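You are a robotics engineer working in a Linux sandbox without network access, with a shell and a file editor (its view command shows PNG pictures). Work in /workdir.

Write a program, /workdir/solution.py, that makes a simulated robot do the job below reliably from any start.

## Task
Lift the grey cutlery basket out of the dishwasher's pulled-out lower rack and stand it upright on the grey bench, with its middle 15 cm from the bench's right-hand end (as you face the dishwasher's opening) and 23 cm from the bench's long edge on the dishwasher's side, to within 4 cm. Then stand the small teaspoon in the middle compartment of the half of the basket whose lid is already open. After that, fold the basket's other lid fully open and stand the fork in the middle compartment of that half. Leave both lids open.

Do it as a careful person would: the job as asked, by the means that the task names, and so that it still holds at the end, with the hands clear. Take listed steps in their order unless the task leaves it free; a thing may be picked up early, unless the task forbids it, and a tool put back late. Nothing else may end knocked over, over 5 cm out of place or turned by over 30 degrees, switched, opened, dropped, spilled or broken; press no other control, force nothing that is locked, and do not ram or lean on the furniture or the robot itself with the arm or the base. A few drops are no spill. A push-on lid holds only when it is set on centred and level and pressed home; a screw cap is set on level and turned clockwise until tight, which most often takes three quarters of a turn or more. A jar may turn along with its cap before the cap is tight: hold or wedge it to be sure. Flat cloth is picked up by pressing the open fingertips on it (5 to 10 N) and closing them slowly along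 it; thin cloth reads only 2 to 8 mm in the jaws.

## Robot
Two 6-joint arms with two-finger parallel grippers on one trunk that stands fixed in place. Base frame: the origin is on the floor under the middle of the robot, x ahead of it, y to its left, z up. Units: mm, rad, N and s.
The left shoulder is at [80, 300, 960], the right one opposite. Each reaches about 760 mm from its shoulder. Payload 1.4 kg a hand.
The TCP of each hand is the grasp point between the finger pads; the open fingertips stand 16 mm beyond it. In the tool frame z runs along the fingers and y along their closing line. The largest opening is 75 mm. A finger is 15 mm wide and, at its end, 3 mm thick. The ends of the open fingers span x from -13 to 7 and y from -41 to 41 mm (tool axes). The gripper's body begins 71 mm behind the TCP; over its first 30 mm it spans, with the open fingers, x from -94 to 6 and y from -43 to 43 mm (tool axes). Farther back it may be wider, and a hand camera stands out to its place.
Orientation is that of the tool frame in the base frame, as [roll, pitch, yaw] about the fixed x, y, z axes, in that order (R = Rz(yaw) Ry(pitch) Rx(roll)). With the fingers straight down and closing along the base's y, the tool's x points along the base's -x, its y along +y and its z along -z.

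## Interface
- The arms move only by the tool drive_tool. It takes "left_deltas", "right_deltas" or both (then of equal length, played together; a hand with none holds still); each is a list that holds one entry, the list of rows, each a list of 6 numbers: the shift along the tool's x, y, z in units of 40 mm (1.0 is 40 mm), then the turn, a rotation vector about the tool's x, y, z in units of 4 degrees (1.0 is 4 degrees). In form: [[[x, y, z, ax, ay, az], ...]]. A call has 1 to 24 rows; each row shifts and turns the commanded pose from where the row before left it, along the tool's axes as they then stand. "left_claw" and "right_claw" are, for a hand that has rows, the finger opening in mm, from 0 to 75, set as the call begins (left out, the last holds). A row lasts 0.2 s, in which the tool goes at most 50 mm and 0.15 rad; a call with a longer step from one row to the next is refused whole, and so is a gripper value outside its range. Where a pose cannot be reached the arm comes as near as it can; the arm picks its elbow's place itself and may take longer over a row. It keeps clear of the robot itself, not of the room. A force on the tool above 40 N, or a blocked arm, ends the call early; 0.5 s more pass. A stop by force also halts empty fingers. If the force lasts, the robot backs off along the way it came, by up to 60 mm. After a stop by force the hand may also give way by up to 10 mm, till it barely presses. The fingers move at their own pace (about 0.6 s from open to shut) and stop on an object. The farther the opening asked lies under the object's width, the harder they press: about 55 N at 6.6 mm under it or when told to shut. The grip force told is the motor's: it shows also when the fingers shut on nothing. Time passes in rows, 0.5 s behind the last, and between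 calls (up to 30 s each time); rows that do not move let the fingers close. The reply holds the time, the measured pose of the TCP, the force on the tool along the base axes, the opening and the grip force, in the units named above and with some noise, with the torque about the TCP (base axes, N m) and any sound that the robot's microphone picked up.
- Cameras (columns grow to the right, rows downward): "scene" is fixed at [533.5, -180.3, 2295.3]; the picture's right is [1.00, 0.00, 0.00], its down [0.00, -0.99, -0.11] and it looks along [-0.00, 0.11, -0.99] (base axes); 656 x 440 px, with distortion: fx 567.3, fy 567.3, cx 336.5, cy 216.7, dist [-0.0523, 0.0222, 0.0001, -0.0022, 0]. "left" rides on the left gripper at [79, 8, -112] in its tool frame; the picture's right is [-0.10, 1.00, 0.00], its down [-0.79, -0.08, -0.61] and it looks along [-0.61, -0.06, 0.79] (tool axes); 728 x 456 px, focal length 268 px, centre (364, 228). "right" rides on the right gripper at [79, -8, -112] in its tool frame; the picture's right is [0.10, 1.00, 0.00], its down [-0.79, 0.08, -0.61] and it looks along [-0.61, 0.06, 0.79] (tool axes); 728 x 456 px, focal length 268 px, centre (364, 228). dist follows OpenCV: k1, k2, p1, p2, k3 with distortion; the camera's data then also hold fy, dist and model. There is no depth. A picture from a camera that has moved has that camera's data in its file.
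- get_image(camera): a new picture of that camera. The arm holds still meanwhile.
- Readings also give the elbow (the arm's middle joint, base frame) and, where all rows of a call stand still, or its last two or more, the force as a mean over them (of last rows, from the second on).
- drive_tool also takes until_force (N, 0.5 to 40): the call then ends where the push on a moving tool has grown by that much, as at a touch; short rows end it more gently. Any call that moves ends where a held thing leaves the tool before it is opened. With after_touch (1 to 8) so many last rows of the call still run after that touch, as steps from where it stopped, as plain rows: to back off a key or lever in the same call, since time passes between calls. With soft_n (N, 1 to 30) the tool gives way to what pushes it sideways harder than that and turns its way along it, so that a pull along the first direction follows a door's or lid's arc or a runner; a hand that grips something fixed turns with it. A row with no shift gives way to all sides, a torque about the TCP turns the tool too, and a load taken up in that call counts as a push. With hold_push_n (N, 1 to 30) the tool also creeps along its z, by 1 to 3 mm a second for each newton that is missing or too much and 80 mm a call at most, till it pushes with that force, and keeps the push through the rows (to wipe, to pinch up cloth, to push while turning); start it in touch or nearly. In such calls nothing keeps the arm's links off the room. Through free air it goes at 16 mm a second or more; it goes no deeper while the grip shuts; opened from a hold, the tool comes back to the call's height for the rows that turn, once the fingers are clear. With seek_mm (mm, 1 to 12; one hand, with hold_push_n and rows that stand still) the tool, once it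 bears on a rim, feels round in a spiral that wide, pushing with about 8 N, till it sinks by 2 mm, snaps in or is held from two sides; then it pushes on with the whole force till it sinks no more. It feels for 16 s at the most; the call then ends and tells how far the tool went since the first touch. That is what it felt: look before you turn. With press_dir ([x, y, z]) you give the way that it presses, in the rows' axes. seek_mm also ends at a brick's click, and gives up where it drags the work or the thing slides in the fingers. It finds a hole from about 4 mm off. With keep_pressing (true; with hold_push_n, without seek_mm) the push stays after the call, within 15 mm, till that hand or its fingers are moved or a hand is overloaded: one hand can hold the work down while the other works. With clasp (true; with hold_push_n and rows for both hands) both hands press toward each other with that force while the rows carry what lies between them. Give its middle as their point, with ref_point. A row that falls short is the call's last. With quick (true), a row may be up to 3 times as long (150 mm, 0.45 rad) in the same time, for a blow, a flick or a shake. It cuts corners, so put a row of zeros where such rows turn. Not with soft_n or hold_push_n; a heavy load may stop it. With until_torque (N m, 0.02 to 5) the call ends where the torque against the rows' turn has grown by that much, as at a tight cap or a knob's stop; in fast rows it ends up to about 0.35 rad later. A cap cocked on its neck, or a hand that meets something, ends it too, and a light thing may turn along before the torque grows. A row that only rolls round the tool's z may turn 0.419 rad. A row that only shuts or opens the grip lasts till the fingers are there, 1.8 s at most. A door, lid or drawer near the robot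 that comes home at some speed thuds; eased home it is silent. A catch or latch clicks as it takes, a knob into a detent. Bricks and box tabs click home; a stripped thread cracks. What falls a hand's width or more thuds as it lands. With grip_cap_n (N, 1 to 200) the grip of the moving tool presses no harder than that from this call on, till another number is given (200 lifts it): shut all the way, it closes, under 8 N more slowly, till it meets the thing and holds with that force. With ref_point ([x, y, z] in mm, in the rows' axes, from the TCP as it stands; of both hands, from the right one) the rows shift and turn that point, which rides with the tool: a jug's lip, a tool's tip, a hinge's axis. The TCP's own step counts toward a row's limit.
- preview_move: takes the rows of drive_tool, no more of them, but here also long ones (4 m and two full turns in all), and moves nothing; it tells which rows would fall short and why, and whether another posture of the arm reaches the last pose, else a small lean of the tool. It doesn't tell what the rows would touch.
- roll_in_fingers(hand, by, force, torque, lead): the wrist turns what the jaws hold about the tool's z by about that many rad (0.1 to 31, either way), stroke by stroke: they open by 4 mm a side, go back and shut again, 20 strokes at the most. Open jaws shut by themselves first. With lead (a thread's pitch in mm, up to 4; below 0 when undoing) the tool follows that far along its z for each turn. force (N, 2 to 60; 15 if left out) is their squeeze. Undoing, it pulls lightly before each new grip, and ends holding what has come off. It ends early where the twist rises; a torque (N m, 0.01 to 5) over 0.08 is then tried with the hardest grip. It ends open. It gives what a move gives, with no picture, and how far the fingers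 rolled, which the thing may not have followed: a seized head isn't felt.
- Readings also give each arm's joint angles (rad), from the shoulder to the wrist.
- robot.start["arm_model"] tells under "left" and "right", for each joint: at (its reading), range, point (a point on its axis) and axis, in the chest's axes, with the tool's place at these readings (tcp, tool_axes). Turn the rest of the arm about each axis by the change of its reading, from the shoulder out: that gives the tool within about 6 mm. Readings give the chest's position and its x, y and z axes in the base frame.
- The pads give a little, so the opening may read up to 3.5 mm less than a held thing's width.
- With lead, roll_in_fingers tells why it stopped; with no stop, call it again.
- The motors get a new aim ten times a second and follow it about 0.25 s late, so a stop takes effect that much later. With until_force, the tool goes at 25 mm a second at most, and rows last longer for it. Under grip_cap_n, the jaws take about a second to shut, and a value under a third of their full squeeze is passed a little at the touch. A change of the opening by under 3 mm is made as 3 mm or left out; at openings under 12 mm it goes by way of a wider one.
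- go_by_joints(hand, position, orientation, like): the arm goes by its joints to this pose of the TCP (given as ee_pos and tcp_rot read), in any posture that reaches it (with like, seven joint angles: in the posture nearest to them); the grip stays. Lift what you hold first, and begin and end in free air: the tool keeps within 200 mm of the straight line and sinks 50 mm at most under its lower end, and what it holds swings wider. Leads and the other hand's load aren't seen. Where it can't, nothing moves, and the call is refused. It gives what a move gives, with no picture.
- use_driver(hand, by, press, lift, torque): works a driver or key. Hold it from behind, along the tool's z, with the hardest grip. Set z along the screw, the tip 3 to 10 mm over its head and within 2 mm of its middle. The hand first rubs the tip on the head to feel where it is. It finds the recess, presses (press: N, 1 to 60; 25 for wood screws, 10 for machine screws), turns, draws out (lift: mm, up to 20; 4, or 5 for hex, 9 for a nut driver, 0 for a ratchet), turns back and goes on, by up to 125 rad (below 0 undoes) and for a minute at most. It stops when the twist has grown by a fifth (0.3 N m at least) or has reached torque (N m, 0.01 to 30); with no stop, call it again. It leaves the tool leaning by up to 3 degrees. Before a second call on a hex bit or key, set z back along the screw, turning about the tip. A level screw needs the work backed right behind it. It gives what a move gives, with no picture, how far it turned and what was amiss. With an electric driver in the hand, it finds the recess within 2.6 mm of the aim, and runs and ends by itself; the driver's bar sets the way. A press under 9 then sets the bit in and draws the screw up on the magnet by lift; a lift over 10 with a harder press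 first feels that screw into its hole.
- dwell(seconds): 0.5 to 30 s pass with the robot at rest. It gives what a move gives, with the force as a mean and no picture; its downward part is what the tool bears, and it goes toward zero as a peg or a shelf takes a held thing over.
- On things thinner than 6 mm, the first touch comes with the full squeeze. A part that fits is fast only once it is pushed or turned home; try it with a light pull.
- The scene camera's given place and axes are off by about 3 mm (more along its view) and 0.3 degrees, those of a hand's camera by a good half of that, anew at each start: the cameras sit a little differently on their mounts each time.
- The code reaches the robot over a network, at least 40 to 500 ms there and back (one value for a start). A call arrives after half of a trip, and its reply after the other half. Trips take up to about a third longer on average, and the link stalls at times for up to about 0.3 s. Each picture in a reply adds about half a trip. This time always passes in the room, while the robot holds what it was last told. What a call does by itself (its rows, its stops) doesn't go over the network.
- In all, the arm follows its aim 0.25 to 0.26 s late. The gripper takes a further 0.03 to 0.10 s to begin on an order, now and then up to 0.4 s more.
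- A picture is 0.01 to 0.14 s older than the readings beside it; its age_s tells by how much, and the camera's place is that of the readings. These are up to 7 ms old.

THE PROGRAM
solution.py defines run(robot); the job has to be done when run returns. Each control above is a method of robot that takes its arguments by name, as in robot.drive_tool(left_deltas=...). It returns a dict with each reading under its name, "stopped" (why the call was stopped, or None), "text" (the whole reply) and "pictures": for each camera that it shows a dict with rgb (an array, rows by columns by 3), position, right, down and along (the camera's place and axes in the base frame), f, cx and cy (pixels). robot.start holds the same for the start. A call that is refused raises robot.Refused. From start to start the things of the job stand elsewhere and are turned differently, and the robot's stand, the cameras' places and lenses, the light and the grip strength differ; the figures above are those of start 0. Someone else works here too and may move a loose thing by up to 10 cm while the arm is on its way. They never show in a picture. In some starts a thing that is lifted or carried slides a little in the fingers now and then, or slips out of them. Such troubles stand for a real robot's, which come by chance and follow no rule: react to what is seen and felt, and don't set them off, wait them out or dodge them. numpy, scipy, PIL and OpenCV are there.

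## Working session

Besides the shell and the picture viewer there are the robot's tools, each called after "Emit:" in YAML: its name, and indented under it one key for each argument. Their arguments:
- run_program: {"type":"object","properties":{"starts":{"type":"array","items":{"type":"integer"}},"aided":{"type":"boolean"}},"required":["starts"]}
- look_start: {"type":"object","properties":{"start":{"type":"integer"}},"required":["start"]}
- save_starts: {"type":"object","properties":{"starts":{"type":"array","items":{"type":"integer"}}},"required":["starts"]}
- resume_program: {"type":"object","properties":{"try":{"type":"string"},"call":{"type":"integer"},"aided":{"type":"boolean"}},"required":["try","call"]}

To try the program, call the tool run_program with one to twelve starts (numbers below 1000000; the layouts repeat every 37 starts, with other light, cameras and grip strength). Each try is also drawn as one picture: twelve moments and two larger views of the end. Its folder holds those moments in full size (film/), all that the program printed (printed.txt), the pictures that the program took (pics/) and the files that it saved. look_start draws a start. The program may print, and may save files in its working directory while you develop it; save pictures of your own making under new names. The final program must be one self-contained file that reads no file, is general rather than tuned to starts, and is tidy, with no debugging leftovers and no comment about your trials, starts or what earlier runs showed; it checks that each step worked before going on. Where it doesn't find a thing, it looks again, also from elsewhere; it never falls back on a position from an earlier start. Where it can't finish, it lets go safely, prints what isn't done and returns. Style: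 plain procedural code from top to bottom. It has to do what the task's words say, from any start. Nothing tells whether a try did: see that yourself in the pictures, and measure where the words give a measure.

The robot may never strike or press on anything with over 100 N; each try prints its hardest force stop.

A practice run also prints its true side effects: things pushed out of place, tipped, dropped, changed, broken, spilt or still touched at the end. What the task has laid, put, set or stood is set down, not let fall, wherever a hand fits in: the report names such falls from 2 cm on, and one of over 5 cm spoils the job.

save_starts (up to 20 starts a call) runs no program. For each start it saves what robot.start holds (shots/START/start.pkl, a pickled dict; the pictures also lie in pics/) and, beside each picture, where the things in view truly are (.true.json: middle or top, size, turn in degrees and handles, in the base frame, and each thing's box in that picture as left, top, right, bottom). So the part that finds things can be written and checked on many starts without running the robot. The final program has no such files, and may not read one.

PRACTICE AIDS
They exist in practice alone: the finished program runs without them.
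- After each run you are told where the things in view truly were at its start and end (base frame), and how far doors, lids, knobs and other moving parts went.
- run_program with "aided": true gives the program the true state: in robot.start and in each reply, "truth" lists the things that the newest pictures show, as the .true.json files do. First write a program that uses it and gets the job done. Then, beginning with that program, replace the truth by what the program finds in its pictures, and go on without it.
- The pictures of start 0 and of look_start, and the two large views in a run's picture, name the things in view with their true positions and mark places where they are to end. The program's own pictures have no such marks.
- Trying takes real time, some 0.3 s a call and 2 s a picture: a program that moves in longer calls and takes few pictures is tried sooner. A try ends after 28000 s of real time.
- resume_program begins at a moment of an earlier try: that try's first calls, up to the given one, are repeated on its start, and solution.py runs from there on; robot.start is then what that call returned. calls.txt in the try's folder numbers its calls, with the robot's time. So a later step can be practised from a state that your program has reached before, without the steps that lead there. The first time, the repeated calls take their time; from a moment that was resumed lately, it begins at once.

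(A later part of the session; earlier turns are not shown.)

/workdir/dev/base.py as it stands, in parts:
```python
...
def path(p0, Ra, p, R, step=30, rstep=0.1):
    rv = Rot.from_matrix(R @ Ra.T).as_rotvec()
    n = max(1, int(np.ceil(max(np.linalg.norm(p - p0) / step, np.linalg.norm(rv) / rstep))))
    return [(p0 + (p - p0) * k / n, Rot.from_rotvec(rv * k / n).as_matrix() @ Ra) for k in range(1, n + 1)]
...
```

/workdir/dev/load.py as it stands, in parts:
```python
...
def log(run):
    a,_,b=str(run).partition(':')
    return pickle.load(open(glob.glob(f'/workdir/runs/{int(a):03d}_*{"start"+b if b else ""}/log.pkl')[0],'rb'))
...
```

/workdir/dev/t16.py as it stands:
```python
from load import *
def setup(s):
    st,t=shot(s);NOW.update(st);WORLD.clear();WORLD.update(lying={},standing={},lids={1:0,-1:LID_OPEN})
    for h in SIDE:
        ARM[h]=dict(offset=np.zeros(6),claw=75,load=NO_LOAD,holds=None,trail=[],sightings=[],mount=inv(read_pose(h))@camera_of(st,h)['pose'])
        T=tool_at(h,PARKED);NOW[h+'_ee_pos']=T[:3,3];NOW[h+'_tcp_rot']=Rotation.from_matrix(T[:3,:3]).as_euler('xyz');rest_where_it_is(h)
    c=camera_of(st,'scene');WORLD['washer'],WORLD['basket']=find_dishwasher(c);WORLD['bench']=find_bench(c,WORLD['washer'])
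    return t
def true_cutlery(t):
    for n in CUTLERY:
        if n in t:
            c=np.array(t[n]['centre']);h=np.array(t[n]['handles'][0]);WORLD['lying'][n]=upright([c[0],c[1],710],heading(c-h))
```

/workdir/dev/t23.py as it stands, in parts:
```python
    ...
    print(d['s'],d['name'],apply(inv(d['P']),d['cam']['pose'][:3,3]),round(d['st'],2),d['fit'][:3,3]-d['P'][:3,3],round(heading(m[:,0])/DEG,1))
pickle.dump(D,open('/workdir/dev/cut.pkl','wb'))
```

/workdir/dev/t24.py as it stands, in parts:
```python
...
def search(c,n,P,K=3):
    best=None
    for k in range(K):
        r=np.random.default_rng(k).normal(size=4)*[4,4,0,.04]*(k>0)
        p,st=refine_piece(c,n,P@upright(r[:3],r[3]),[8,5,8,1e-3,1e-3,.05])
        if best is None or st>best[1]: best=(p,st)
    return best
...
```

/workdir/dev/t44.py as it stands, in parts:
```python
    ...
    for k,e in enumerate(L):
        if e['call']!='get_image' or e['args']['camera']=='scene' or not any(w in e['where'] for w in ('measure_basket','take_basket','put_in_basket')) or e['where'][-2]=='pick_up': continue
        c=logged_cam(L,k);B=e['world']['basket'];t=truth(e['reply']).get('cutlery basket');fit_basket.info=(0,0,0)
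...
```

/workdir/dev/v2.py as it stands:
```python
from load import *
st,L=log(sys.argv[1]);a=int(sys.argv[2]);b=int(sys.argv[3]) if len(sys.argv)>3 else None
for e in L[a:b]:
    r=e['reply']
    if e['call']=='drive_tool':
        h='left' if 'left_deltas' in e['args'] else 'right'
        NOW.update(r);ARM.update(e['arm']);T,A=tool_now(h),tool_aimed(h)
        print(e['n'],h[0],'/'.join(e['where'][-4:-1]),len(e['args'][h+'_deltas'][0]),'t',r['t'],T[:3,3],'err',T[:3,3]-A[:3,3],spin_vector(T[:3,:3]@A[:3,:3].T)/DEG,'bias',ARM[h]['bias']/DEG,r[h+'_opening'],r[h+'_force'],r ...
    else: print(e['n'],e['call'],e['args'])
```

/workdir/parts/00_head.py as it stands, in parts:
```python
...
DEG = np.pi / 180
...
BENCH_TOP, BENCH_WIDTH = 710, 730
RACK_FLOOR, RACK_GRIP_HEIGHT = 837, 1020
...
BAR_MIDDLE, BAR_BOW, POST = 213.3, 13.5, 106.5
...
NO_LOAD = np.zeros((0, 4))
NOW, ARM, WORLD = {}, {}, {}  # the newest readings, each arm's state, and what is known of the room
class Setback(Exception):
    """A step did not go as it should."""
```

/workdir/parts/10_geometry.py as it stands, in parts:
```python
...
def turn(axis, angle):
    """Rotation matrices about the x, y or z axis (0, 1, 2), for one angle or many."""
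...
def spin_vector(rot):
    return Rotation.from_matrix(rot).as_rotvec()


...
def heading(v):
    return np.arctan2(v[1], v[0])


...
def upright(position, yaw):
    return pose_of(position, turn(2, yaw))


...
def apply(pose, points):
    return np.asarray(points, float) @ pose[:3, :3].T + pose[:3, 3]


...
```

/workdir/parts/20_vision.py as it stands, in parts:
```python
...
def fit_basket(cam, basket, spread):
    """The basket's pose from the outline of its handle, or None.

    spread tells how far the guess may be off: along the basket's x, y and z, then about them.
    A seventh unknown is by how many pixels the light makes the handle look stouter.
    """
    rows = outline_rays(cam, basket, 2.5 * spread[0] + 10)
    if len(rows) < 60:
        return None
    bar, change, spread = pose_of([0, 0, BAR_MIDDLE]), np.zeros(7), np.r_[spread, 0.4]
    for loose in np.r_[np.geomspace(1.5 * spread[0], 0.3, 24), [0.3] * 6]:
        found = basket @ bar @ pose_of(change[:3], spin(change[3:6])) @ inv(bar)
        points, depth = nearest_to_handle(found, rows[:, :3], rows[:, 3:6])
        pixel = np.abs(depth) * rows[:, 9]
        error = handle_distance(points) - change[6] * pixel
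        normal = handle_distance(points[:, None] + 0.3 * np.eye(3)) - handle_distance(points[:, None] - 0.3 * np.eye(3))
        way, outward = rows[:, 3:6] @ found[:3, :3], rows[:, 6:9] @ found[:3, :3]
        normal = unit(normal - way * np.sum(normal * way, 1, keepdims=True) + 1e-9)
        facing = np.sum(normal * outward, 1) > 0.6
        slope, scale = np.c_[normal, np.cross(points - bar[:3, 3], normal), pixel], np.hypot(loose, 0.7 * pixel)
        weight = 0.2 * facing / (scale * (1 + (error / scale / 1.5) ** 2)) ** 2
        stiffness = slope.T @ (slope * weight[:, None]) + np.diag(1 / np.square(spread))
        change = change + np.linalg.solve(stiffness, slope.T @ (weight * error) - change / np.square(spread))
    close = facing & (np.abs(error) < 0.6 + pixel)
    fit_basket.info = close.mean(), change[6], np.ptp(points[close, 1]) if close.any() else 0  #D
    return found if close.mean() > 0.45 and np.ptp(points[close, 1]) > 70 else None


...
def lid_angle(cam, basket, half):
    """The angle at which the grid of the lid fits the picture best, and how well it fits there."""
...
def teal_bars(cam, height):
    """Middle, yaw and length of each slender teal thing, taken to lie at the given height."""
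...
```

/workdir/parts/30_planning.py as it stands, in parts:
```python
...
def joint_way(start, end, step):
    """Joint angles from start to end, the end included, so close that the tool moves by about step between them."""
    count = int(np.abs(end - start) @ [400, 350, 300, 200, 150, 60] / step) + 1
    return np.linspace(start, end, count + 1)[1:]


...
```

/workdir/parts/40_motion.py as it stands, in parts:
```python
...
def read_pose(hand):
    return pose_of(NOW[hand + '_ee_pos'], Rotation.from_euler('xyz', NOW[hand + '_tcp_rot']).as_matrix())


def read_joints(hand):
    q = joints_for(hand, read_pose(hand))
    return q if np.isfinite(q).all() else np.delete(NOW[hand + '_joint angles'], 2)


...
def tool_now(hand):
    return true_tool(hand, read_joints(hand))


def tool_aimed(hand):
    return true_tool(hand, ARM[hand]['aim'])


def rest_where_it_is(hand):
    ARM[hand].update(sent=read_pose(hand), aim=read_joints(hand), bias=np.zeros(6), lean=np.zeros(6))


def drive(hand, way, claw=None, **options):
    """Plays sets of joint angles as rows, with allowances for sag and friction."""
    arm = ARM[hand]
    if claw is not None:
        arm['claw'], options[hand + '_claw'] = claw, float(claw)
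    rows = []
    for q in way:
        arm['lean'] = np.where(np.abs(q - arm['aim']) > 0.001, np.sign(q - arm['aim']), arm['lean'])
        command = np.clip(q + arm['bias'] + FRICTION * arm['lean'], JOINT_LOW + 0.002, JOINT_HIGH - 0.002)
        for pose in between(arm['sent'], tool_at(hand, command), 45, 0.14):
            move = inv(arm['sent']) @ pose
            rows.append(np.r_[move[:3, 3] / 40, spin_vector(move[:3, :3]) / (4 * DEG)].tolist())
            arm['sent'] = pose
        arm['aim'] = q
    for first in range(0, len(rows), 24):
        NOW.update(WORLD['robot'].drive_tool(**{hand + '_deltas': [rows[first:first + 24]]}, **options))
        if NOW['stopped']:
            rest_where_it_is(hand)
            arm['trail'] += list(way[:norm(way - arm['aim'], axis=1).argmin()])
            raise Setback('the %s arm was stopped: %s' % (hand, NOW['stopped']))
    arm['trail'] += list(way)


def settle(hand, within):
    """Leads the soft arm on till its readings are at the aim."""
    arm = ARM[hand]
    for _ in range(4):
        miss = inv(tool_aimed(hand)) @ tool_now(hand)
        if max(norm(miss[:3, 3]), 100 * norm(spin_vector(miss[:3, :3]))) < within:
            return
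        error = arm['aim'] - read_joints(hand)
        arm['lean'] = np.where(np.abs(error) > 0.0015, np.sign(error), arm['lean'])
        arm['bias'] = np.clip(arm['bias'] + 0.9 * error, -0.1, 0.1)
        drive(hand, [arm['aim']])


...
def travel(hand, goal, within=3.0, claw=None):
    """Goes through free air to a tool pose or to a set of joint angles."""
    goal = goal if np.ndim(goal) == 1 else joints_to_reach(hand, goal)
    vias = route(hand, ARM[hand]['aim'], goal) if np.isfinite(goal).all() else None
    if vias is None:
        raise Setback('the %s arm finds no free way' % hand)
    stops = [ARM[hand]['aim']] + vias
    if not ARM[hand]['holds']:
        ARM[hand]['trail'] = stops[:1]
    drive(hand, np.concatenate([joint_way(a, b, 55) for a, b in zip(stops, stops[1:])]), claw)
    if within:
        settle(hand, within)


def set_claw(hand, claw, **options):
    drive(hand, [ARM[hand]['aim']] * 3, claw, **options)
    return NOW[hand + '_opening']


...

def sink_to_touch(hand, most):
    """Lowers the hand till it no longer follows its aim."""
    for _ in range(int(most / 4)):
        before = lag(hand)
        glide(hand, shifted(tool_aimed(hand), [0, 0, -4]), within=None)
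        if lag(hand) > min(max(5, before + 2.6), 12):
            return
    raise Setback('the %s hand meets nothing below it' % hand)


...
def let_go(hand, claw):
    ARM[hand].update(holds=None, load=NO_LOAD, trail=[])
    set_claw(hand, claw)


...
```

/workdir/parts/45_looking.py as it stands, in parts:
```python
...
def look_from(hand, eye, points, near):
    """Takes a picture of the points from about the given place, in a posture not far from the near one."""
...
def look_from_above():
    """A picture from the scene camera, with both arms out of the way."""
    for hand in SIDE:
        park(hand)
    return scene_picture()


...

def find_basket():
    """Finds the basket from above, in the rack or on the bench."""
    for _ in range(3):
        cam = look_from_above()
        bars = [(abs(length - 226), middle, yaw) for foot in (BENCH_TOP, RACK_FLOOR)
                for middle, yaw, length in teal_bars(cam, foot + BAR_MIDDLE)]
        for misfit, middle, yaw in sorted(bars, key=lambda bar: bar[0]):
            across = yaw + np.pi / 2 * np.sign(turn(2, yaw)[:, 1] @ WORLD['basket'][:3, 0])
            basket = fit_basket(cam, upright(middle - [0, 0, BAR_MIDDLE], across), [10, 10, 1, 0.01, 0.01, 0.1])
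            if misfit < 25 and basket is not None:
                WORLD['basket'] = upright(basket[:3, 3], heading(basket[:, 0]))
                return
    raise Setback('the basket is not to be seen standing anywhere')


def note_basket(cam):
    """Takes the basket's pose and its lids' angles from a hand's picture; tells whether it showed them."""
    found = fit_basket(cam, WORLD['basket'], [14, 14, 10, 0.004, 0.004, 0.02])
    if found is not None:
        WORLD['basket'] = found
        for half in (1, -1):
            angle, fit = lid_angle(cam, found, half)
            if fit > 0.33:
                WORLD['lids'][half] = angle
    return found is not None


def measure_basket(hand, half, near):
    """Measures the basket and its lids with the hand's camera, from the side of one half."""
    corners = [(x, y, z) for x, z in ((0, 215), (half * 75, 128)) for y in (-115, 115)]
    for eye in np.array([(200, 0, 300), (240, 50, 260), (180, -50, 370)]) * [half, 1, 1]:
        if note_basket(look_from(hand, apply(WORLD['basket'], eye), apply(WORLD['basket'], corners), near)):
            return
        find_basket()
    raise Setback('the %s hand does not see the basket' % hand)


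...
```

```bash
cd /workdir && export OMP_NUM_THREADS=1 OPENBLAS_NUM_THREADS=1 && cat > dev/v4.py <<'E'
from load import *
import re
seen=set()
for run in sys.argv[1:]:
    st,L=log(run)
    for e in L:
        for t in e['reply']['text'].split('\n'):
            key=re.sub(r'[-0-9.]+','#',t)[:200]
            if key not in seen and not re.match(r'(left|right)_|t:|chest',t):
                seen.add(key);print(run,e['n'],e['call'],repr(t[:420]), e['reply']['stopped'])
E
python3 dev/v4.py 16:21 16:5 16:12 16:0 15:5 15:21 14:5 14:21; python3 dev/v2.py 16:21 33 56 | cut -c1-250; cat runs/016_start0/printed.txt | cut -c1-200 | head -50;  cat runs/016_start12/printed.txt | cut -c1-200 | tail -42
```

```text
16:21 1 drive_tool "left joints allow a turn about the tool's z of: [1.745, -1.745]" None
16:21 2 drive_tool "right joints allow a turn about the tool's z of: [1.745, -1.745]" None
16:21 3 get_image 'taken' None
16:21 49 drive_tool 'right hand out of reach, approached as far as the arm can: row 1 (row 1: joint 4 at its end (1 is at the shoulder); short by 0.0 mm and 0.105 rad)' None
16:5 63 drive_tool "right hand out of reach, approached as far as the arm can: row 1 (row 1: the arm can't take that pose from this posture; short by 0.0 mm and 0.07 rad)" None
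16:5 89 drive_tool 'stopped in row 7 (left hand): the held thing left the tool; the commanded pose is now the measured one' stopped in row 7 (left hand): the held thing left the tool; the commanded pose is now the measured one
15:21 30 drive_tool 'stopped in row 15 (right hand): the held thing left the tool; the commanded pose is now the measured one' stopped in row 15 (right hand): the held thing left the tool; the commanded pose is now the measured one
34 r move_basket/set_basket_down/glide 4 t 83.7 [320.6 -17.3 952. ] err [ -0.6  -1.4 -12.3] [-1.6  2.9 -0.6] bias [-0.1  0.3 -0.4  0.6 -0.1  0. ] 13.2 [0.4, -0.4, 1.0]  
35 r set_basket_down/sink_to_touch/glide 1 t 84.5 [320.6 -16.9 948.4] err [ -0.7  -1.  -11.9] [-1.7  3.  -0.5] bias [-0.1  0.3 -0.4  0.6 -0.1  0. ] 13.2 [0.0, -0.7, -0.2]  
36 r set_basket_down/sink_to_touch/glide 1 t 85.3 [320.6 -17.2 945.4] err [ -0.6  -1.3 -10.9] [-1.5  2.5 -0.5] bias [-0.1  0.3 -0.4  0.6 -0.1  0. ] 13.2 [0.5, -0.3, 1.2]  
37 r set_basket_down/sink_to_touch/glide 1 t 86.1 [321.  -16.9 944. ] err [-0.3 -1.  -8.3] [-1.3  2.1 -0.5] bias [-0.1  0.3 -0.4  0.6 -0.1  0. ] 13.2 [-0.2, 0.5, 1.4]  
38 r set_basket_down/sink_to_touch/glide 1 t 86.9 [321.4 -16.8 941.5] err [ 0.2 -0.9 -6.8] [-1.   1.4 -0.5] bias [-0.1  0.3 -0.4  0.6 -0.1  0. ] 13.2 [0.3, -0.5, 1.7]  
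39 r set_basket_down/sink_to_touch/glide 1 t 87.7 [321.3 -16.3 940.1] err [ 0.1 -0.4 -4.2] [-0.7  0.8 -0.4] bias [-0.1  0.3 -0.4  0.6 -0.1  0. ] 13.2 [-0.3, -1.0, 2.0]  
40 r set_basket_down/sink_to_touch/glide 1 t 88.5 [321.6 -16.6 937.7] err [ 0.4 -0.7 -2.6] [-0.4  0.2 -0.4] bias [-0.1  0.3 -0.4  0.6 -0.1  0. ] 13.2 [-2.8, -0.3, 4.7]  
41 r set_basket_down/sink_to_touch/glide 1 t 89.2 [321.6 -16.6 936.1] err [ 0.4 -0.7 -0.2] [-0.2 -0.5 -0.3] bias [-0.1  0.3 -0.4  0.6 -0.1  0. ] 13.2 [-1.2, -0.4, 4.2]  
42 r set_basket_down/sink_to_touch/glide 1 t 90.0 [321.3 -15.9 934.1] err [0.1 0.1 1.8] [ 0.1 -1.1 -0.2] bias [-0.1  0.3 -0.4  0.6 -0.1  0. ] 13.2 [-1.6, -2.2, 4.5]  
43 r set_basket_down/sink_to_touch/glide 1 t 90.8 [321.1 -15.9 931.5] err [-0.2  0.1  3.2] [ 0.3 -1.8 -0. ] bias [-0.1  0.3 -0.4  0.6 -0.1  0. ] 13.2 [-1.9, -1.6, 4.2]  
44 r set_basket_down/sink_to_touch/glide 1 t 91.6 [321.  -15.8 929.5] err [-0.2  0.1  5.2] [ 0.6 -2.4  0.1] bias [-0.1  0.3 -0.4  0.6 -0.1  0. ] 13.2 [-1.6, -1.5, 6.0]  
45 r set_basket_down/sink_to_touch/glide 1 t 92.3 [322.  -15.7 927.8] err [0.8 0.3 7.5] [ 0.8 -3.   0.2] bias [-0.1  0.3 -0.4  0.6 -0.1  0. ] 13.2 [-2.3, -1.6, 3.7]  
46 r set_basket_down/sink_to_touch/glide 1 t 93.1 [324.7 -14.8 925.3] err [3.5 1.1 9. ] [ 0.9 -3.9  0.5] bias [-0.1  0.3 -0.4  0.6 -0.1  0. ] 13.2 [-1.7, -0.9, 0.6]  
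47 r set_basket_down/sink_to_touch/glide 1 t 93.9 [324.  -14.6 924.2] err [ 2.8  1.3 11.9] [ 1.2 -4.1  0.5] bias [-0.1  0.3 -0.4  0.6 -0.1  0. ] 13.2 [-2.4, -0.7, 5.5]  
48 r move_basket/set_basket_down/glide 6 t 95.7 [320.  -33.8 919.6] err [ 4.6  4.1 14.6] [ 2.  -4.4  0.5] bias [-0.1  0.3 -0.4  0.6 -0.1  0. ] 13.3 [1.1, 1.9, 5.3]  
49 r set_basket_down/let_go/set_claw 3 t 97.1 [320.  -33.4 920.6] err [ 4.6  4.5 15.6] [ 1.4 -4.1  0.6] bias [-0.1  0.3 -0.4  0.6 -0.1  0. ] 36.3 [-0.1, 0.2, -2.1]  
50 r move_basket/set_basket_down/glide 4 t 97.9 [320.1 -33.4 920.6] err [15.2 48.  11. ] [ 1.4 -4.1  0.6] bias [-0.1  0.3 -0.4  0.6 -0.1  0. ] 36.3 [-0.1, 0.3, -2.7]  
51 r look_from_above/park/travel 24 t 98.7 [320.1 -33.4 920.6] err [ 131.6  268.9 -158.8] [85.4 12.4 14.7] bias [-0.1  0.3 -0.4  0.6 -0.1  0. ] 36.3 [-0.4, 0.8, -2.5]  
52 r look_from_above/park/travel 9 t 101.1 [ 218.4 -194.2  885. ] err [  29.9  108.1 -194.5] [49.4 30.3 31.4] bias [-0.1  0.3 -0.4  0.6 -0.1  0. ] 36.3 [0.6, 1.7, -0.6]  
53 get_image {'camera': 'scene'}
54 get_image {'camera': 'scene'}
find teaspoon [426.8 248.8 710. ] {'teaspoon': array([430.7, 244.7])}
find fork [222.1 224.7 710. ] {'fork': array([219.9, 224.2])}
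basket off by [ 364.5 -184.4  127. ]
stand [330.5 -34.7 710. ] -104.9 worth 16.999542236328125 21.467075668470198 23.12640380859375 8
carry right [-57.   0.   0.] 1.0 6.0 [330.5 -34.7 710. ] -104.9 23.12640380859375
24 lifted r t 70.5 p [ 699.5 -236.6 1216.9] err [  5.2   1.7 -34.9] [-0.9  5.2  0.4] F [-14.3, -2.1, -9.1] open 13.5
27 foot miss [ -7.8  -4.6 208.9] r t 82.9 p [ 336.3  -19.  1130.9] err [  1.8   0.8 -13.9] [-1.5  2.5 -0.6] F [-0.7, 0.0, -0.4] open 13.5
held miss [ 0.5 -5.8  0. ] -0.3670737000719099
29 foot miss [ -7.1  -5.  191.6] r t 84.6 p [ 335.5  -13.8 1113.7] err [  1.8   0.2 -13.2] [-1.4  2.3 -0.4] F [0.6, -0.7, 0.6] open 13.5
30 foot miss [ -8.5  -5.8 131.3] r t 86.5 p [ 334.2  -14.7 1053.4] err [  0.4  -0.6 -12.8] [-1.4  2.4 -0.5] F [0.7, -1.0, 1.8] open 13.5
held miss [ 0.  -0.2 -0. ] 0.09617483646280832
32 foot miss [-9.6 -5.4 76.4] r t 88.6 p [332.5 -14.3 998.6] err [ -1.3  -0.5 -12.2] [-1.3  2.2 -0.3] F [-0.8, -1.6, 1.6] open 13.5
33 foot miss [-9.2 -5.4 32.1] r t 90.2 p [332.5 -14.1 954.3] err [ -1.3  -0.3 -10.9] [-1.4  2.1 -0.3] F [-0.8, -1.6, 2.1] open 13.5
44 touch r t 101.1 p [334.  -13.  928.4] err [0.3 0.8 7.3] [ 1.1 -1.3  0. ] F [-2.0, -1.9, 4.9] open 13.5
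45 righted r t 103.2 p [331.1 -32.  925.5] err [ 3.1  3.8 11.6] [ 1.8 -1.7 -0. ] F [0.1, 3.3, 5.5] open 13.5
46 let go r t 104.8 p [327.3 -33.3 917.7] err [-0.6  2.5  3.8] [ 0.5 -0.7  0.1] F [-1.1, -0.1, 3.6] open 36.4
basket off by [-0.8 15.2  0. ]
lids [ 1.  88.8]
teaspoon options 12l48/-48 11l56/-48 11l64/-48 [30.  30.  20.5]
teaspoon seen [431.4 247.7 706.7] -57.15227558414119
teaspoon tracked [429.7 248.9 708.8] -57.165330599957635 0.43881133955581636
64 touch l t 144.0 p [399.9 295.7 735.1] err [ 0.8 -0.8  9.8] [-0.6 -0.4 -0.2] F [-4.9, -1.1, 13.6] open 49.9
Setback: the left hand does not hold the teaspoon: it is 0.0 mm open
find teaspoon [426.7 249.  710. ] {'teaspoon': array([429.6, 246.8])}
teaspoon options 12l48/-48 11l56/-48 11l64/-48 [30.  30.  20.8]
teaspoon seen [428.8 249.4 711.4] -56.3891817947202
teaspoon tracked [427.6 249.  711.5] -55.608656955240015 0.31254228769727455
85 touch l t 193.4 p [396.7 296.  734.4] err [0.9 0.4 6.3] [-0.6 -0.   0.4] F [-5.0, -1.9, 10.6] open 49.9
Setback: the left hand does not hold the teaspoon: it is 0.0 mm open
find teaspoon [426.9 248.5 710. ] {'teaspoon': array([428. , 246.8])}
teaspoon options 12l48/-48 11l56/-48 11l64/-48 [30.  30.  21.1]
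teaspoon seen [427.2 248.3 712.5] -55.73275276446149
teaspoon tracked [426.7 249.3 712.3] -54.757496164354954 0.23025707141694138
108 touch l t 243.2 p [394.1 296.  733.5] err [0.  0.6 8.6] [-0.6  0.1  0.1] F [-2.9, -0.8, 13.3] open 49.7
Setback: the left hand does not hold the teaspoon: it is 0.0 mm open
find teaspoon [426.8 248.9 710. ] {'teaspoon': array([427.8, 244.7])}
teaspoon options 12l48/-48 11l56/-48 11l64/-48 [30.  30.  20.6]
teaspoon seen [426.3 245.9 713.1] -55.602226820504335
teaspoon tracked [425.2 246.6 712. ] -55.626099237305965 0.23846310378417968
129 touch l t 291.1 p [394.4 293.8 732.6] err [1.1 0.6 8. ] [-0.8  0.4  0.5] F [-3.8, -0.1, 12.8] open 50.2
Setback: the left hand does not hold the teaspoon: it is 0.0 mm open
find teaspoon [426.8 248.8 710. ] {'teaspoon': array([426.4, 241.8])}
teaspoon options 12l48/-48 11l56/-48 11l64/-48 [30.  29.7 20. ]
teaspoon seen [426.5 240.6 712.6] -55.8500957683726
teaspoon tracked [425.4 239.6 710.3] -55.45008945086878 0.22016390191189011
151 touch l t 340.3 p [394.5 286.3 732.6] err [1.1 0.2 5.7] [-0.4  0.3  0.6] F [-3.3, -0.7, 9.8] open 49.9
Setback: the left hand does not hold the teaspoon: it is 0.0 mm open
find teaspoon [426.8 248.7 710. ] {'teaspoon': array([425.8, 234.5])}
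teaspoon options 12l48/-48 11l56/-48 11l64/-48 [30.  28.4 19. ]
teaspoon seen [426.5 241.6 713.9] -55.896648175707156
58 let go r t 110.6 p [378.2 -94.3 917. ] err [2.9 1.2 3.2] [ 0.2 -0.9  0. ] F [-0.4, 0.9, 4.0] open 35.7
basket off by [-2.9 16.5 -0. ]
lids [ 0.2 90.2]
teaspoon options 12l48/-48 11l56/-48 11l64/-48 [-34.2 -25.9 -16.3]
relay teaspoon 56.41569519042969 left [375.5  86.8 710. ] -139.9 [ 0.  0. -1.]
teaspoon seen [382.3 100.5 704.3] 73.27858539883078
teaspoon tracked [379.9  97.3 703.8] 73.86570940533036 0.36295088175638185
88 touch l t 164.4 p [372.9  72.5 722.8] err [-0.  -0.7  5. ] [-0.1 -0.2  0.2] F [-1.4, 2.8, 3.5] open 50.0
sits [-25.8  -1.9  18.8] [-25.   0.  16.] 7.0
in hand 0.66 [ 2.5  1.  -0.6] [ 0.4  1.3 -0.1] tip [ 2.7  0.9 -2.2]
teaspoon options 12l48/-48 11l56/-48 11l64/-48 [ 1.8 30.  30. ]
teaspoon seen [371.8  85.4 702.3] -139.53088060112245
teaspoon tracked [372.5  93.5 701.9] -139.52025380635104 0.325968742774158
127 touch l t 217.5 p [414.6 128.5 718. ] err [ 0.7 -0.4  7.2] [-0.3  0.2  0.3] F [-6.7, -0.9, 4.3] open 50.0
sits [-55.3  -0.4  16.1] [-54.5   0.   18.9] 7.7
in hand 0.8 [2.8 0.2 0. ] [-0.6  0.2 -0.3] tip [ 2.8 -0.1 -0.2]
in hand 0.56 [ 2.1  0.4 -1.7] [-0.8  2.6  0.3] tip [ 2.4  0.9 -4.8]
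standing 13.934524536132812 [-53.8   0.6 145.5]
144 foot [-41.4  -2.  156.4] l t 241.9 p [ 380.7 -113.8 1006.3] err [-0.5 -0.4  0.9] [ 0.1 -0.2  0. ] F [4.8, -4.3, 0.1] open 7.7
147 foot [-41.9  -1.7 112. ] l t 245.0 p [ 381.7 -113.3  961.8] err [0.5 0.  1.4] [-0.1 -0.  -0.1] F [2.2, -3.8, -0.7] open 7.7
149 foot [-41.6  -1.8  68.2] l t 247.0 p [ 385.1 -112.6  918.1] err [0.3 0.  2.6] [-0.2  0.   0.1] F [2.0, -2.0, 1.8] open 7.7
150 foot [-41.7  -2.7  32.5] l t 248.4 p [ 384.7 -112.8  882.4] err [-0.1 -0.2  1.9] [-0.1  0.1  0.1] F [-0.5, -0.8, 2.1] open 7.7
161 touch [-39.9   1.5  -5.7] l t 256.8 p [ 387.2 -114.3  844.1] err [ 2.4 -1.7  7.7] [-0.8 -0.5  0.2] F [-0.1, 1.3, 3.6] open 7.7
basket off by [ -9.  -42.2  -0.1]
stand [379.9 -81.2 710. ] 65.10000000000001 worth 9.307160493779334 12.460845947265625 -205.23598775598296 1
Setback: there is no way to bring the basket to its place
basket off by [ -9.  -42.2  -0.1]
stand [379.9 -81.2 710. ] 65.10000000000001 worth 9.30572044556156 12.460845947265625 -205.23598775598296 1
Setback: there is no way to bring the basket to its place
basket off by [ -9.  -42.2  -0.1]
stand [379.9 -81.2 710. ] 65.10000000000001 worth 9.304825263269892 12.460845947265625 -205.23598775598296 1
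Setback: there is no way to bring the basket to its place
basket off by [ -9.  -42.2  -0.1]
stand [379.9 -81.2 710. ] 65.10000000000001 worth 9.304530260014685 12.460845947265625 -205.23598775598296 1
Setback: there is no way to bring the basket to its place
basket off by [ -9.1 -42.4  -0.1]
stand [379.9 -81.2 710. ] 65.10000000000001 worth 9.322819190271845 12.460845947265625 -205.23598775598296 1
Setback: there is no way to bring the basket to its place
basket off by [ -9.2 -42.1  -0.1]
stand [379.9 -81.2 710. ] 65.10000000000001 worth 9.306312995203486 12.460845947265625 -205.23598775598296 1
Setback: there is no way to bring the basket to its place
Not done: see that the basket is still in its place; open the second lid; stand the fork in the basket; check the result
```

```bash
cd /workdir && cp -r parts dev/parts_016 && python3 - <<'E'
import re
def sub(f, a, b, n=1):
    s=open(f).read()
    assert s.count(a)>=1, (f,a)
    assert n!=1 or s.count(a)==1, (f,a,s.count(a))
    open(f,'w').write(s.replace(a,b))

# --- motion
f='parts/40_motion.py'
sub(f,"""        if NOW['stopped']:
            rest_where_it_is(hand)
            arm['trail'] += list(way[:norm(way - arm['aim'], axis=1).argmin()])
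            raise Setback('the %s arm was stopped: %s' % (hand, NOW['stopped']))
""","""        if NOW['stopped'] or 'out of reach' in NOW['text']:
            rest_where_it_is(hand)
            arm['trail'] += list(way[:norm(way - arm['aim'], axis=1).argmin()])
            raise Setback('the %s arm was stopped: %s' % (hand, NOW['stopped'] or 'out of reach'))
""")
sub(f,"""def settle(hand, within):
    \"\"\"Leads the soft arm on till its readings are at the aim.\"\"\"
    arm = ARM[hand]
    for _ in range(4):
        miss = inv(tool_aimed(hand)) @ tool_now(hand)
        if max(norm(miss[:3, 3]), 100 * norm(spin_vector(miss[:3, :3]))) < within:
            return
""","""def apart(first, second):
    \"\"\"How far two poses differ; a turn counts as much as it moves a point 100 mm away.\"\"\"
    miss = inv(first) @ second
    return max(norm(miss[:3, 3]), 100 * norm(spin_vector(miss[:3, :3])))


def settle(hand, within):
    \"\"\"Leads the soft arm on till its readings are at the aim.\"\"\"
    arm = ARM[hand]
    for _ in range(4):
        if apart(tool_aimed(hand), tool_now(hand)) < within:
            return
""")
sub(f,"""    drive(hand, np.concatenate([joint_way(a, b, 55) for a, b in zip(stops, stops[1:])]), claw)
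    if within:
""","""    drive(hand, np.concatenate([joint_way(a, b, 55) for a, b in zip(stops, stops[1:])]), claw)
    if apart(ARM[hand]['sent'], read_pose(hand)) > 14:
        rest_where_it_is(hand)
        raise Setback('the %s arm has not come where it was sent' % hand)
    if within:
""")
sub(f,"""def sink_to_touch(hand, most):
    \"\"\"Lowers the hand till it no longer follows its aim.\"\"\"
""","""def sink_to_touch(hand, most, firmly=5.0):
    \"\"\"Lowers the hand till it no longer follows its aim.\"\"\"
""")
sub(f,"min(max(5, before + 2.6), 12)","min(max(firmly, before + 2.6), firmly + 7)")
sub(f,"""    ARM[hand].update(holds=None, load=NO_LOAD, trail=[])
    set_claw(hand, claw)
""","""    \"\"\"Stops pressing, then opens the hand.\"\"\"
    ARM[hand].update(aim=read_joints(hand), lean=np.zeros(6))
    drive(hand, [ARM[hand]['aim']] * 2)
    ARM[hand].update(holds=None, load=NO_LOAD, trail=[])
    set_claw(hand, claw)
""")
E
export OMP_NUM_THREADS=1 OPENBLAS_NUM_THREADS=1; cat > dev/t50.py <<'E'
from load import *
for run in sys.argv[1:]:
    st,L=log(run);out=[]
    for e in L:
        if e['call']=='drive_tool' and e['where'][-2]=='travel':
            h='left' if 'left_deltas' in e['args'] else 'right'
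            if len(e['args'][h+'_deltas'][0])==24: continue
            NOW.update(e['reply']);m=inv(e['arm'][h]['sent'])@read_pose(h)
            out.append((norm(m[:3,3]),norm(spin_vector(m[:3,:3]))/DEG))
    out=np.array(out);print(run,len(out),'pos',np.sort(out[:,0])[-6:],np.median(out[:,0]).round(1),'rot',np.sort(out[:,1])[-6:],np.median(out[:,1]).round(1))
E
python3 dev/t50.py 16:0 16:5 16:12 16:21 15:5 15:21 14:5 14:21; cat dev/t46.py
```

```text
16:0 38 pos [3.9 4.  4.4 4.5 4.7 5.1] 3.0 rot [0.9 0.9 0.9 0.9 0.9 1. ] 0.7
16:5 49 pos [ 7.1  7.6  7.8  9.1 12.9 15. ] 3.7 rot [1.1 1.1 1.2 1.2 1.4 3.6] 0.8
16:12 24 pos [5.1 5.2 5.6 6.2 8.4 9.1] 4.3 rot [0.9 0.9 1.1 1.1 1.2 1.2] 0.8
16:21 9 pos [  2.7   3.6   4.6   5.4   8.4 227.8] 3.6 rot [ 0.6  0.7  0.7  0.8  0.9 65.8] 0.7
15:5 80 pos [5.2 6.  6.7 6.7 6.9 6.9] 3.6 rot [1.1 1.1 1.2 1.2 1.2 2.3] 0.7
15:21 10 pos [3.2 3.6 4.2 4.2 5.1 8.8] 3.4 rot [0.6 0.7 0.7 0.8 0.9 0.9] 0.7
14:5 5 pos [2.3 3.5 4.6 5.8 9.5] 4.6 rot [0.4 0.6 0.8 0.8 1.3] 0.8
14:21 4 pos [2.7 3.6 3.7 7.5] 3.6 rot [0.5 0.6 0.6 0.7] 0.6
from t16 import *
def plan2(hand,name,grip,count=6000):
    random = np.random.default_rng(0)
    lean = random.normal(size=(count, 3)) * [0.15, 0.15, 0]
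    rot = spin(lean) @ turn(2, random.uniform(-np.pi, np.pi, count)) @ turn(1, np.pi / 2)
    foot = np.c_[HALF[name] * random.uniform(20, 60, count), random.uniform(-10, 10, count), random.uniform(7, 17, count)]
    poses = WORLD['basket'] @ pose_of(foot - rot @ head_of(name), rot) @ grip
    boxes, load = obstacles(hand, skip=('bench',)), carried(name, grip)
    marks = ease(hand, poses[:, None], boxes, 20, load)
    P=apply(WORLD['basket'],[(0,y,213-13*(y/106)**2) for y in np.arange(-100,101,20)]+[(0,y,z) for y in (-106,106) for z in (150,175)])
    def vis(h):
        x,y,z=np.moveaxis(apply_each(inv(shifted(poses,[0,0,h])@ARM[hand]['mount']),P),-1,0)
        return ((z>0)&(np.abs(x/z)<1.3)&(y/z>-0.82)&(y/z<-0.05)).sum(1)
    out=[]
    for need,h in ((0,95),(7,95),(11,95),(7,175),(7,0)):
        m=np.where(vis(h)>=need,marks,-99);best=np.argsort(-m)[:count//40]
        m=np.minimum(m[best], ease(hand, raised(poses[best], range(25, 176, 25)), boxes, 10, load));out.append(m.max())
    return np.array(out)
for s in map(int,sys.argv[1:]):
    t=setup(s);true_cutlery(t);hand,grip,stand=plan_carry();WORLD['basket']=upright(stand[:3,3],heading(stand[:,0]))
    for n in CUTLERY:
        if n=='fork': WORLD['lids'][1]=LID_OPEN;WORLD['standing']={'teaspoon':-1};WORLD['lying'].pop('teaspoon',None)
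        for h in SIDE:
            for g in end_grips(n):
                m=plan2(h,n,g)
                if m[0]>5: print(s,n,'%s%.0f/%.0f%s' % (h[0], np.arcsin(-g[2, 2]) / DEG, apply(g, FINGERTIP)[0], 'u' if g[2, 0] < 0 else ''),m.round(0))
```

```bash
cd /workdir && cat > dev/ed.py <<'E'
def sub(f, a, b, n=1):
    f='/workdir/parts/'+[x for x in __import__('os').listdir('/workdir/parts') if x.startswith(f)][0]
    s=open(f).read()
    assert s.count(a)==n, (f,a,s.count(a))
    open(f,'w').write(s.replace(a,b))
def func(f, name, new):
    """Replaces a whole top-level function."""
    import re
    f='/workdir/parts/'+[x for x in __import__('os').listdir('/workdir/parts') if x.startswith(f)][0]
    s=open(f).read()
    m=re.search(r'^def %s\(.*?(?=\n\n\n|\Z)'%name,s,re.S|re.M);assert m,name
    t=s[:m.start()]+new.strip('\n')+s[m.end():] if new.strip() else s[:m.start()]+s[m.end():].lstrip('\n')
    open(f,'w').write(t.rstrip('\n')+'\n')
E
python3 - <<'E'
import sys;sys.path.insert(0,'/workdir/dev')
from ed import *
func('40','apart','''
def apart(first, second, lever):
    """How far two poses differ; a turn counts as much as it moves the lever's end."""
    miss = inv(first) @ second
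    return max(norm(miss[:3, 3]), lever * norm(spin_vector(miss[:3, :3])))
''')
sub('40',"apart(tool_aimed(hand), tool_now(hand)) <","apart(tool_aimed(hand), tool_now(hand), 100) <")
sub('40',"apart(ARM[hand]['sent'], read_pose(hand)) > 14","apart(ARM[hand]['sent'], read_pose(hand), 400) > 18")
sub('20',"close.mean() > 0.45","close.mean() > 0.35")

func('45','find_basket','''
def spot_basket(cam):
    """Takes the basket's place from the scene camera's picture; tells whether it showed it."""
    bars = [(abs(length - 226), middle, yaw) for foot in (BENCH_TOP, RACK_FLOOR) for middle, yaw, length in teal_bars(cam, foot + BAR_MIDDLE)
            if over_rack(middle) == (foot == RACK_FLOOR)]
    for misfit, middle, yaw in sorted(bars, key=lambda bar: bar[0]):
        across = yaw + np.pi / 2 * np.sign(turn(2, yaw)[:, 1] @ WORLD['basket'][:3, 0])
        basket = fit_basket(cam, upright(middle - [0, 0, BAR_MIDDLE], across), [10, 10, 1, 0.01, 0.01, 0.1])
        if misfit < 25 and basket is not None:
            WORLD['basket'] = upright(basket[:3, 3], heading(basket[:, 0]))
            return True
    return False


def over_rack(place):
    x, y, _ = apply(inv(WORLD['washer']), place)
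    return abs(x) < 260 and -500 < y < -40


def find_basket():
    """Finds the basket from above, in the rack or on the bench."""
    if not any(spot_basket(look_from_above()) for _ in range(3)):
        raise Setback('the basket is not to be seen standing anywhere')
''')
func('45','note_basket','''
def note_basket(cam):
    """Takes the basket's pose and its lids' angles from a hand's picture; tells whether it showed them where they should be."""
    found = fit_basket(cam, WORLD['basket'], [14, 14, 10, 0.004, 0.004, 0.02])
    print('basket seen', None if found is None else (found - WORLD['basket'])[:3, 3], np.array(getattr(fit_basket, 'info', [0])) * 100)  #D
    if found is None or norm((found - WORLD['basket'])[:2, 3]) > 30:
        return False
    WORLD['basket'] = found
    for half in (1, -1):
        angle, fit = lid_angle(cam, found, half)
        if fit > 0.33:
            WORLD['lids'][half] = angle
    return True
''')
func('45','measure_basket','''
def measure_basket(hand, half, near):
    """Measures the basket and its lids with the hand's camera, from the side of one half."""
    corners = [(x, y, z) for x, z in ((0, 215), (half * 75, 128)) for y in (-115, 115)]
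    eye = np.array([(200, 0, 300), (240, 50, 260), (180, -50, 370)])[WORLD['missed looks'] % 3] * [half, 1, 1]
    if not note_basket(look_from(hand, apply(WORLD['basket'], eye), apply(WORLD['basket'], corners), near)):
        WORLD['missed looks'] += 1
        raise Setback('the %s hand does not see the basket where it was' % hand)
''')
E
cat dev/t44.py
```

```text
from load import *
old={};old.update(globals());exec(open('/tmp/20_old.py').read(),old)
for run in sys.argv[1:]:
    st,L=log(run);print('==',run)
    for k,e in enumerate(L):
        if e['call']!='get_image' or e['args']['camera']=='scene' or not any(w in e['where'] for w in ('measure_basket','take_basket','put_in_basket')) or e['where'][-2]=='pick_up': continue
        c=logged_cam(L,k);B=e['world']['basket'];t=truth(e['reply']).get('cutlery basket');fit_basket.info=(0,0,0)
        F=fit_basket(c,B,[14,14,10,.004,.004,.02]);O=old['fit_basket']([c],B,[14,14,10,.004,.004,.02]);T=np.array(t['centre'])-[0,0,109] if t else np.zeros(3)
        print(e['n'],c['name'],e['where'][-3:-1],'guess',B[:3,3]-T,'old',None if O is None else O[:3,3]-T,'new',None if F is None else (F[:3,3]-T,round(wrapd(heading(F[:,0])/DEG-t['yaw']),1)),'%.2f %.2f %.0f'%fit_basket.info)
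```

```bash
cd /workdir && ls shots | tr '\n' ' '; python3 - <<'E'
import cv2,json
a=cv2.imread('/workdir/shots/22/pics/000_scene.png');b=cv2.imread('/workdir/shots/23/pics/000_scene.png')
import numpy as np
cv2.imwrite('/workdir/view/a.png',np.hstack([a,b]))
for s in (22,23):
    for t in json.load(open(f'/workdir/shots/{s}/pics/000_scene.true.json'))['things']: print(s,t['name'],t.get('centre'),t.get('yaw'),t.get('size'))
E
cat dev/t40.py
```

```text
0 1 10 11 12 13 14 15 16 17 18 19 2 20 21 22 23 24 25 26 27 28 29 3 30 31 32 33 34 35 36 4 5 6 7 8 9 22 cutlery basket [361.0, -695.0, 946.0] 120.0 [164.0, 227.0, 219.0]
22 loading bench None 135.0 [1620.0, 710.0]
22 teaspoon [562.0, -62.0, 717.0] 178.0 [140.0, 29.0, 14.0]
22 right basket lid [336.0, -653.0, 965.0] None None
22 fork [373.0, -83.0, 721.0] 131.0 [195.0, 25.0, 22.0]
22 left basket lid [368.0, -707.0, 1001.0] None None
22 steel dishwasher lower rack [331.0, -744.0, 880.0] None None
22 steel dishwasher door [354.0, -731.0, 764.0] None None
22 steel dishwasher tablet cover [552.0, -584.0, 814.0] None None
23 cutlery basket [361.0, -695.0, 946.0] 120.0 [164.0, 227.0, 219.0]
23 loading bench None 135.0 [1620.0, 710.0]
23 teaspoon [547.0, -156.0, 717.0] -123.0 [140.0, 29.0, 14.0]
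23 right basket lid [336.0, -653.0, 965.0] None None
23 fork [419.0, 12.0, 721.0] 76.0 [195.0, 25.0, 22.0]
23 left basket lid [368.0, -707.0, 1001.0] None None
23 steel dishwasher lower rack [331.0, -744.0, 880.0] None None
23 steel dishwasher door [354.0, -731.0, 764.0] None None
23 steel dishwasher tablet cover [552.0, -584.0, 814.0] None None
from load import *
st,L=log(sys.argv[1]);k=[i for i,e in enumerate(L) if 'take_basket' in e['where']][0];state(L,k)
for h in SIDE: ARM[h]['aim']=PARKED
print({n:(p[:2,3],heading(p[:,0])/DEG) for n,p in WORLD['lying'].items()},ARM['right']['offset']/DEG,ARM['left']['offset']/DEG)
grips = bar_grips();stands, room = stands_at_goal()
here, there = hold_marks(WORLD['basket'][None], grips, LEANS[:1]), hold_marks(stands, grips)
direct = np.minimum(here, there).max((1, 2, 3));real=dict(WORLD)
for j in np.flatnonzero((direct>0)&(room>0)):
    WORLD.update(real);WORLD['basket']=stands[j]
    m=[plan_lid(1)[0]]+[max(pick_marks(hand, name, pose[None], middle_grips()).max() for hand in SIDE) for name, pose in WORLD['lying'].items()]
    WORLD['lids'] = {1: LID_OPEN, -1: LID_OPEN}
    m+=[2.5*plan_standing(hand, name, end_grips(name)[0], 2000)[0] for name in CUTLERY for hand in SIDE ]
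    print(round(heading(stands[j][:,0])/DEG%360),stands[j][:2,3],'room %.0f direct %.0f'%(room[j],direct[j]),np.array(m))
```

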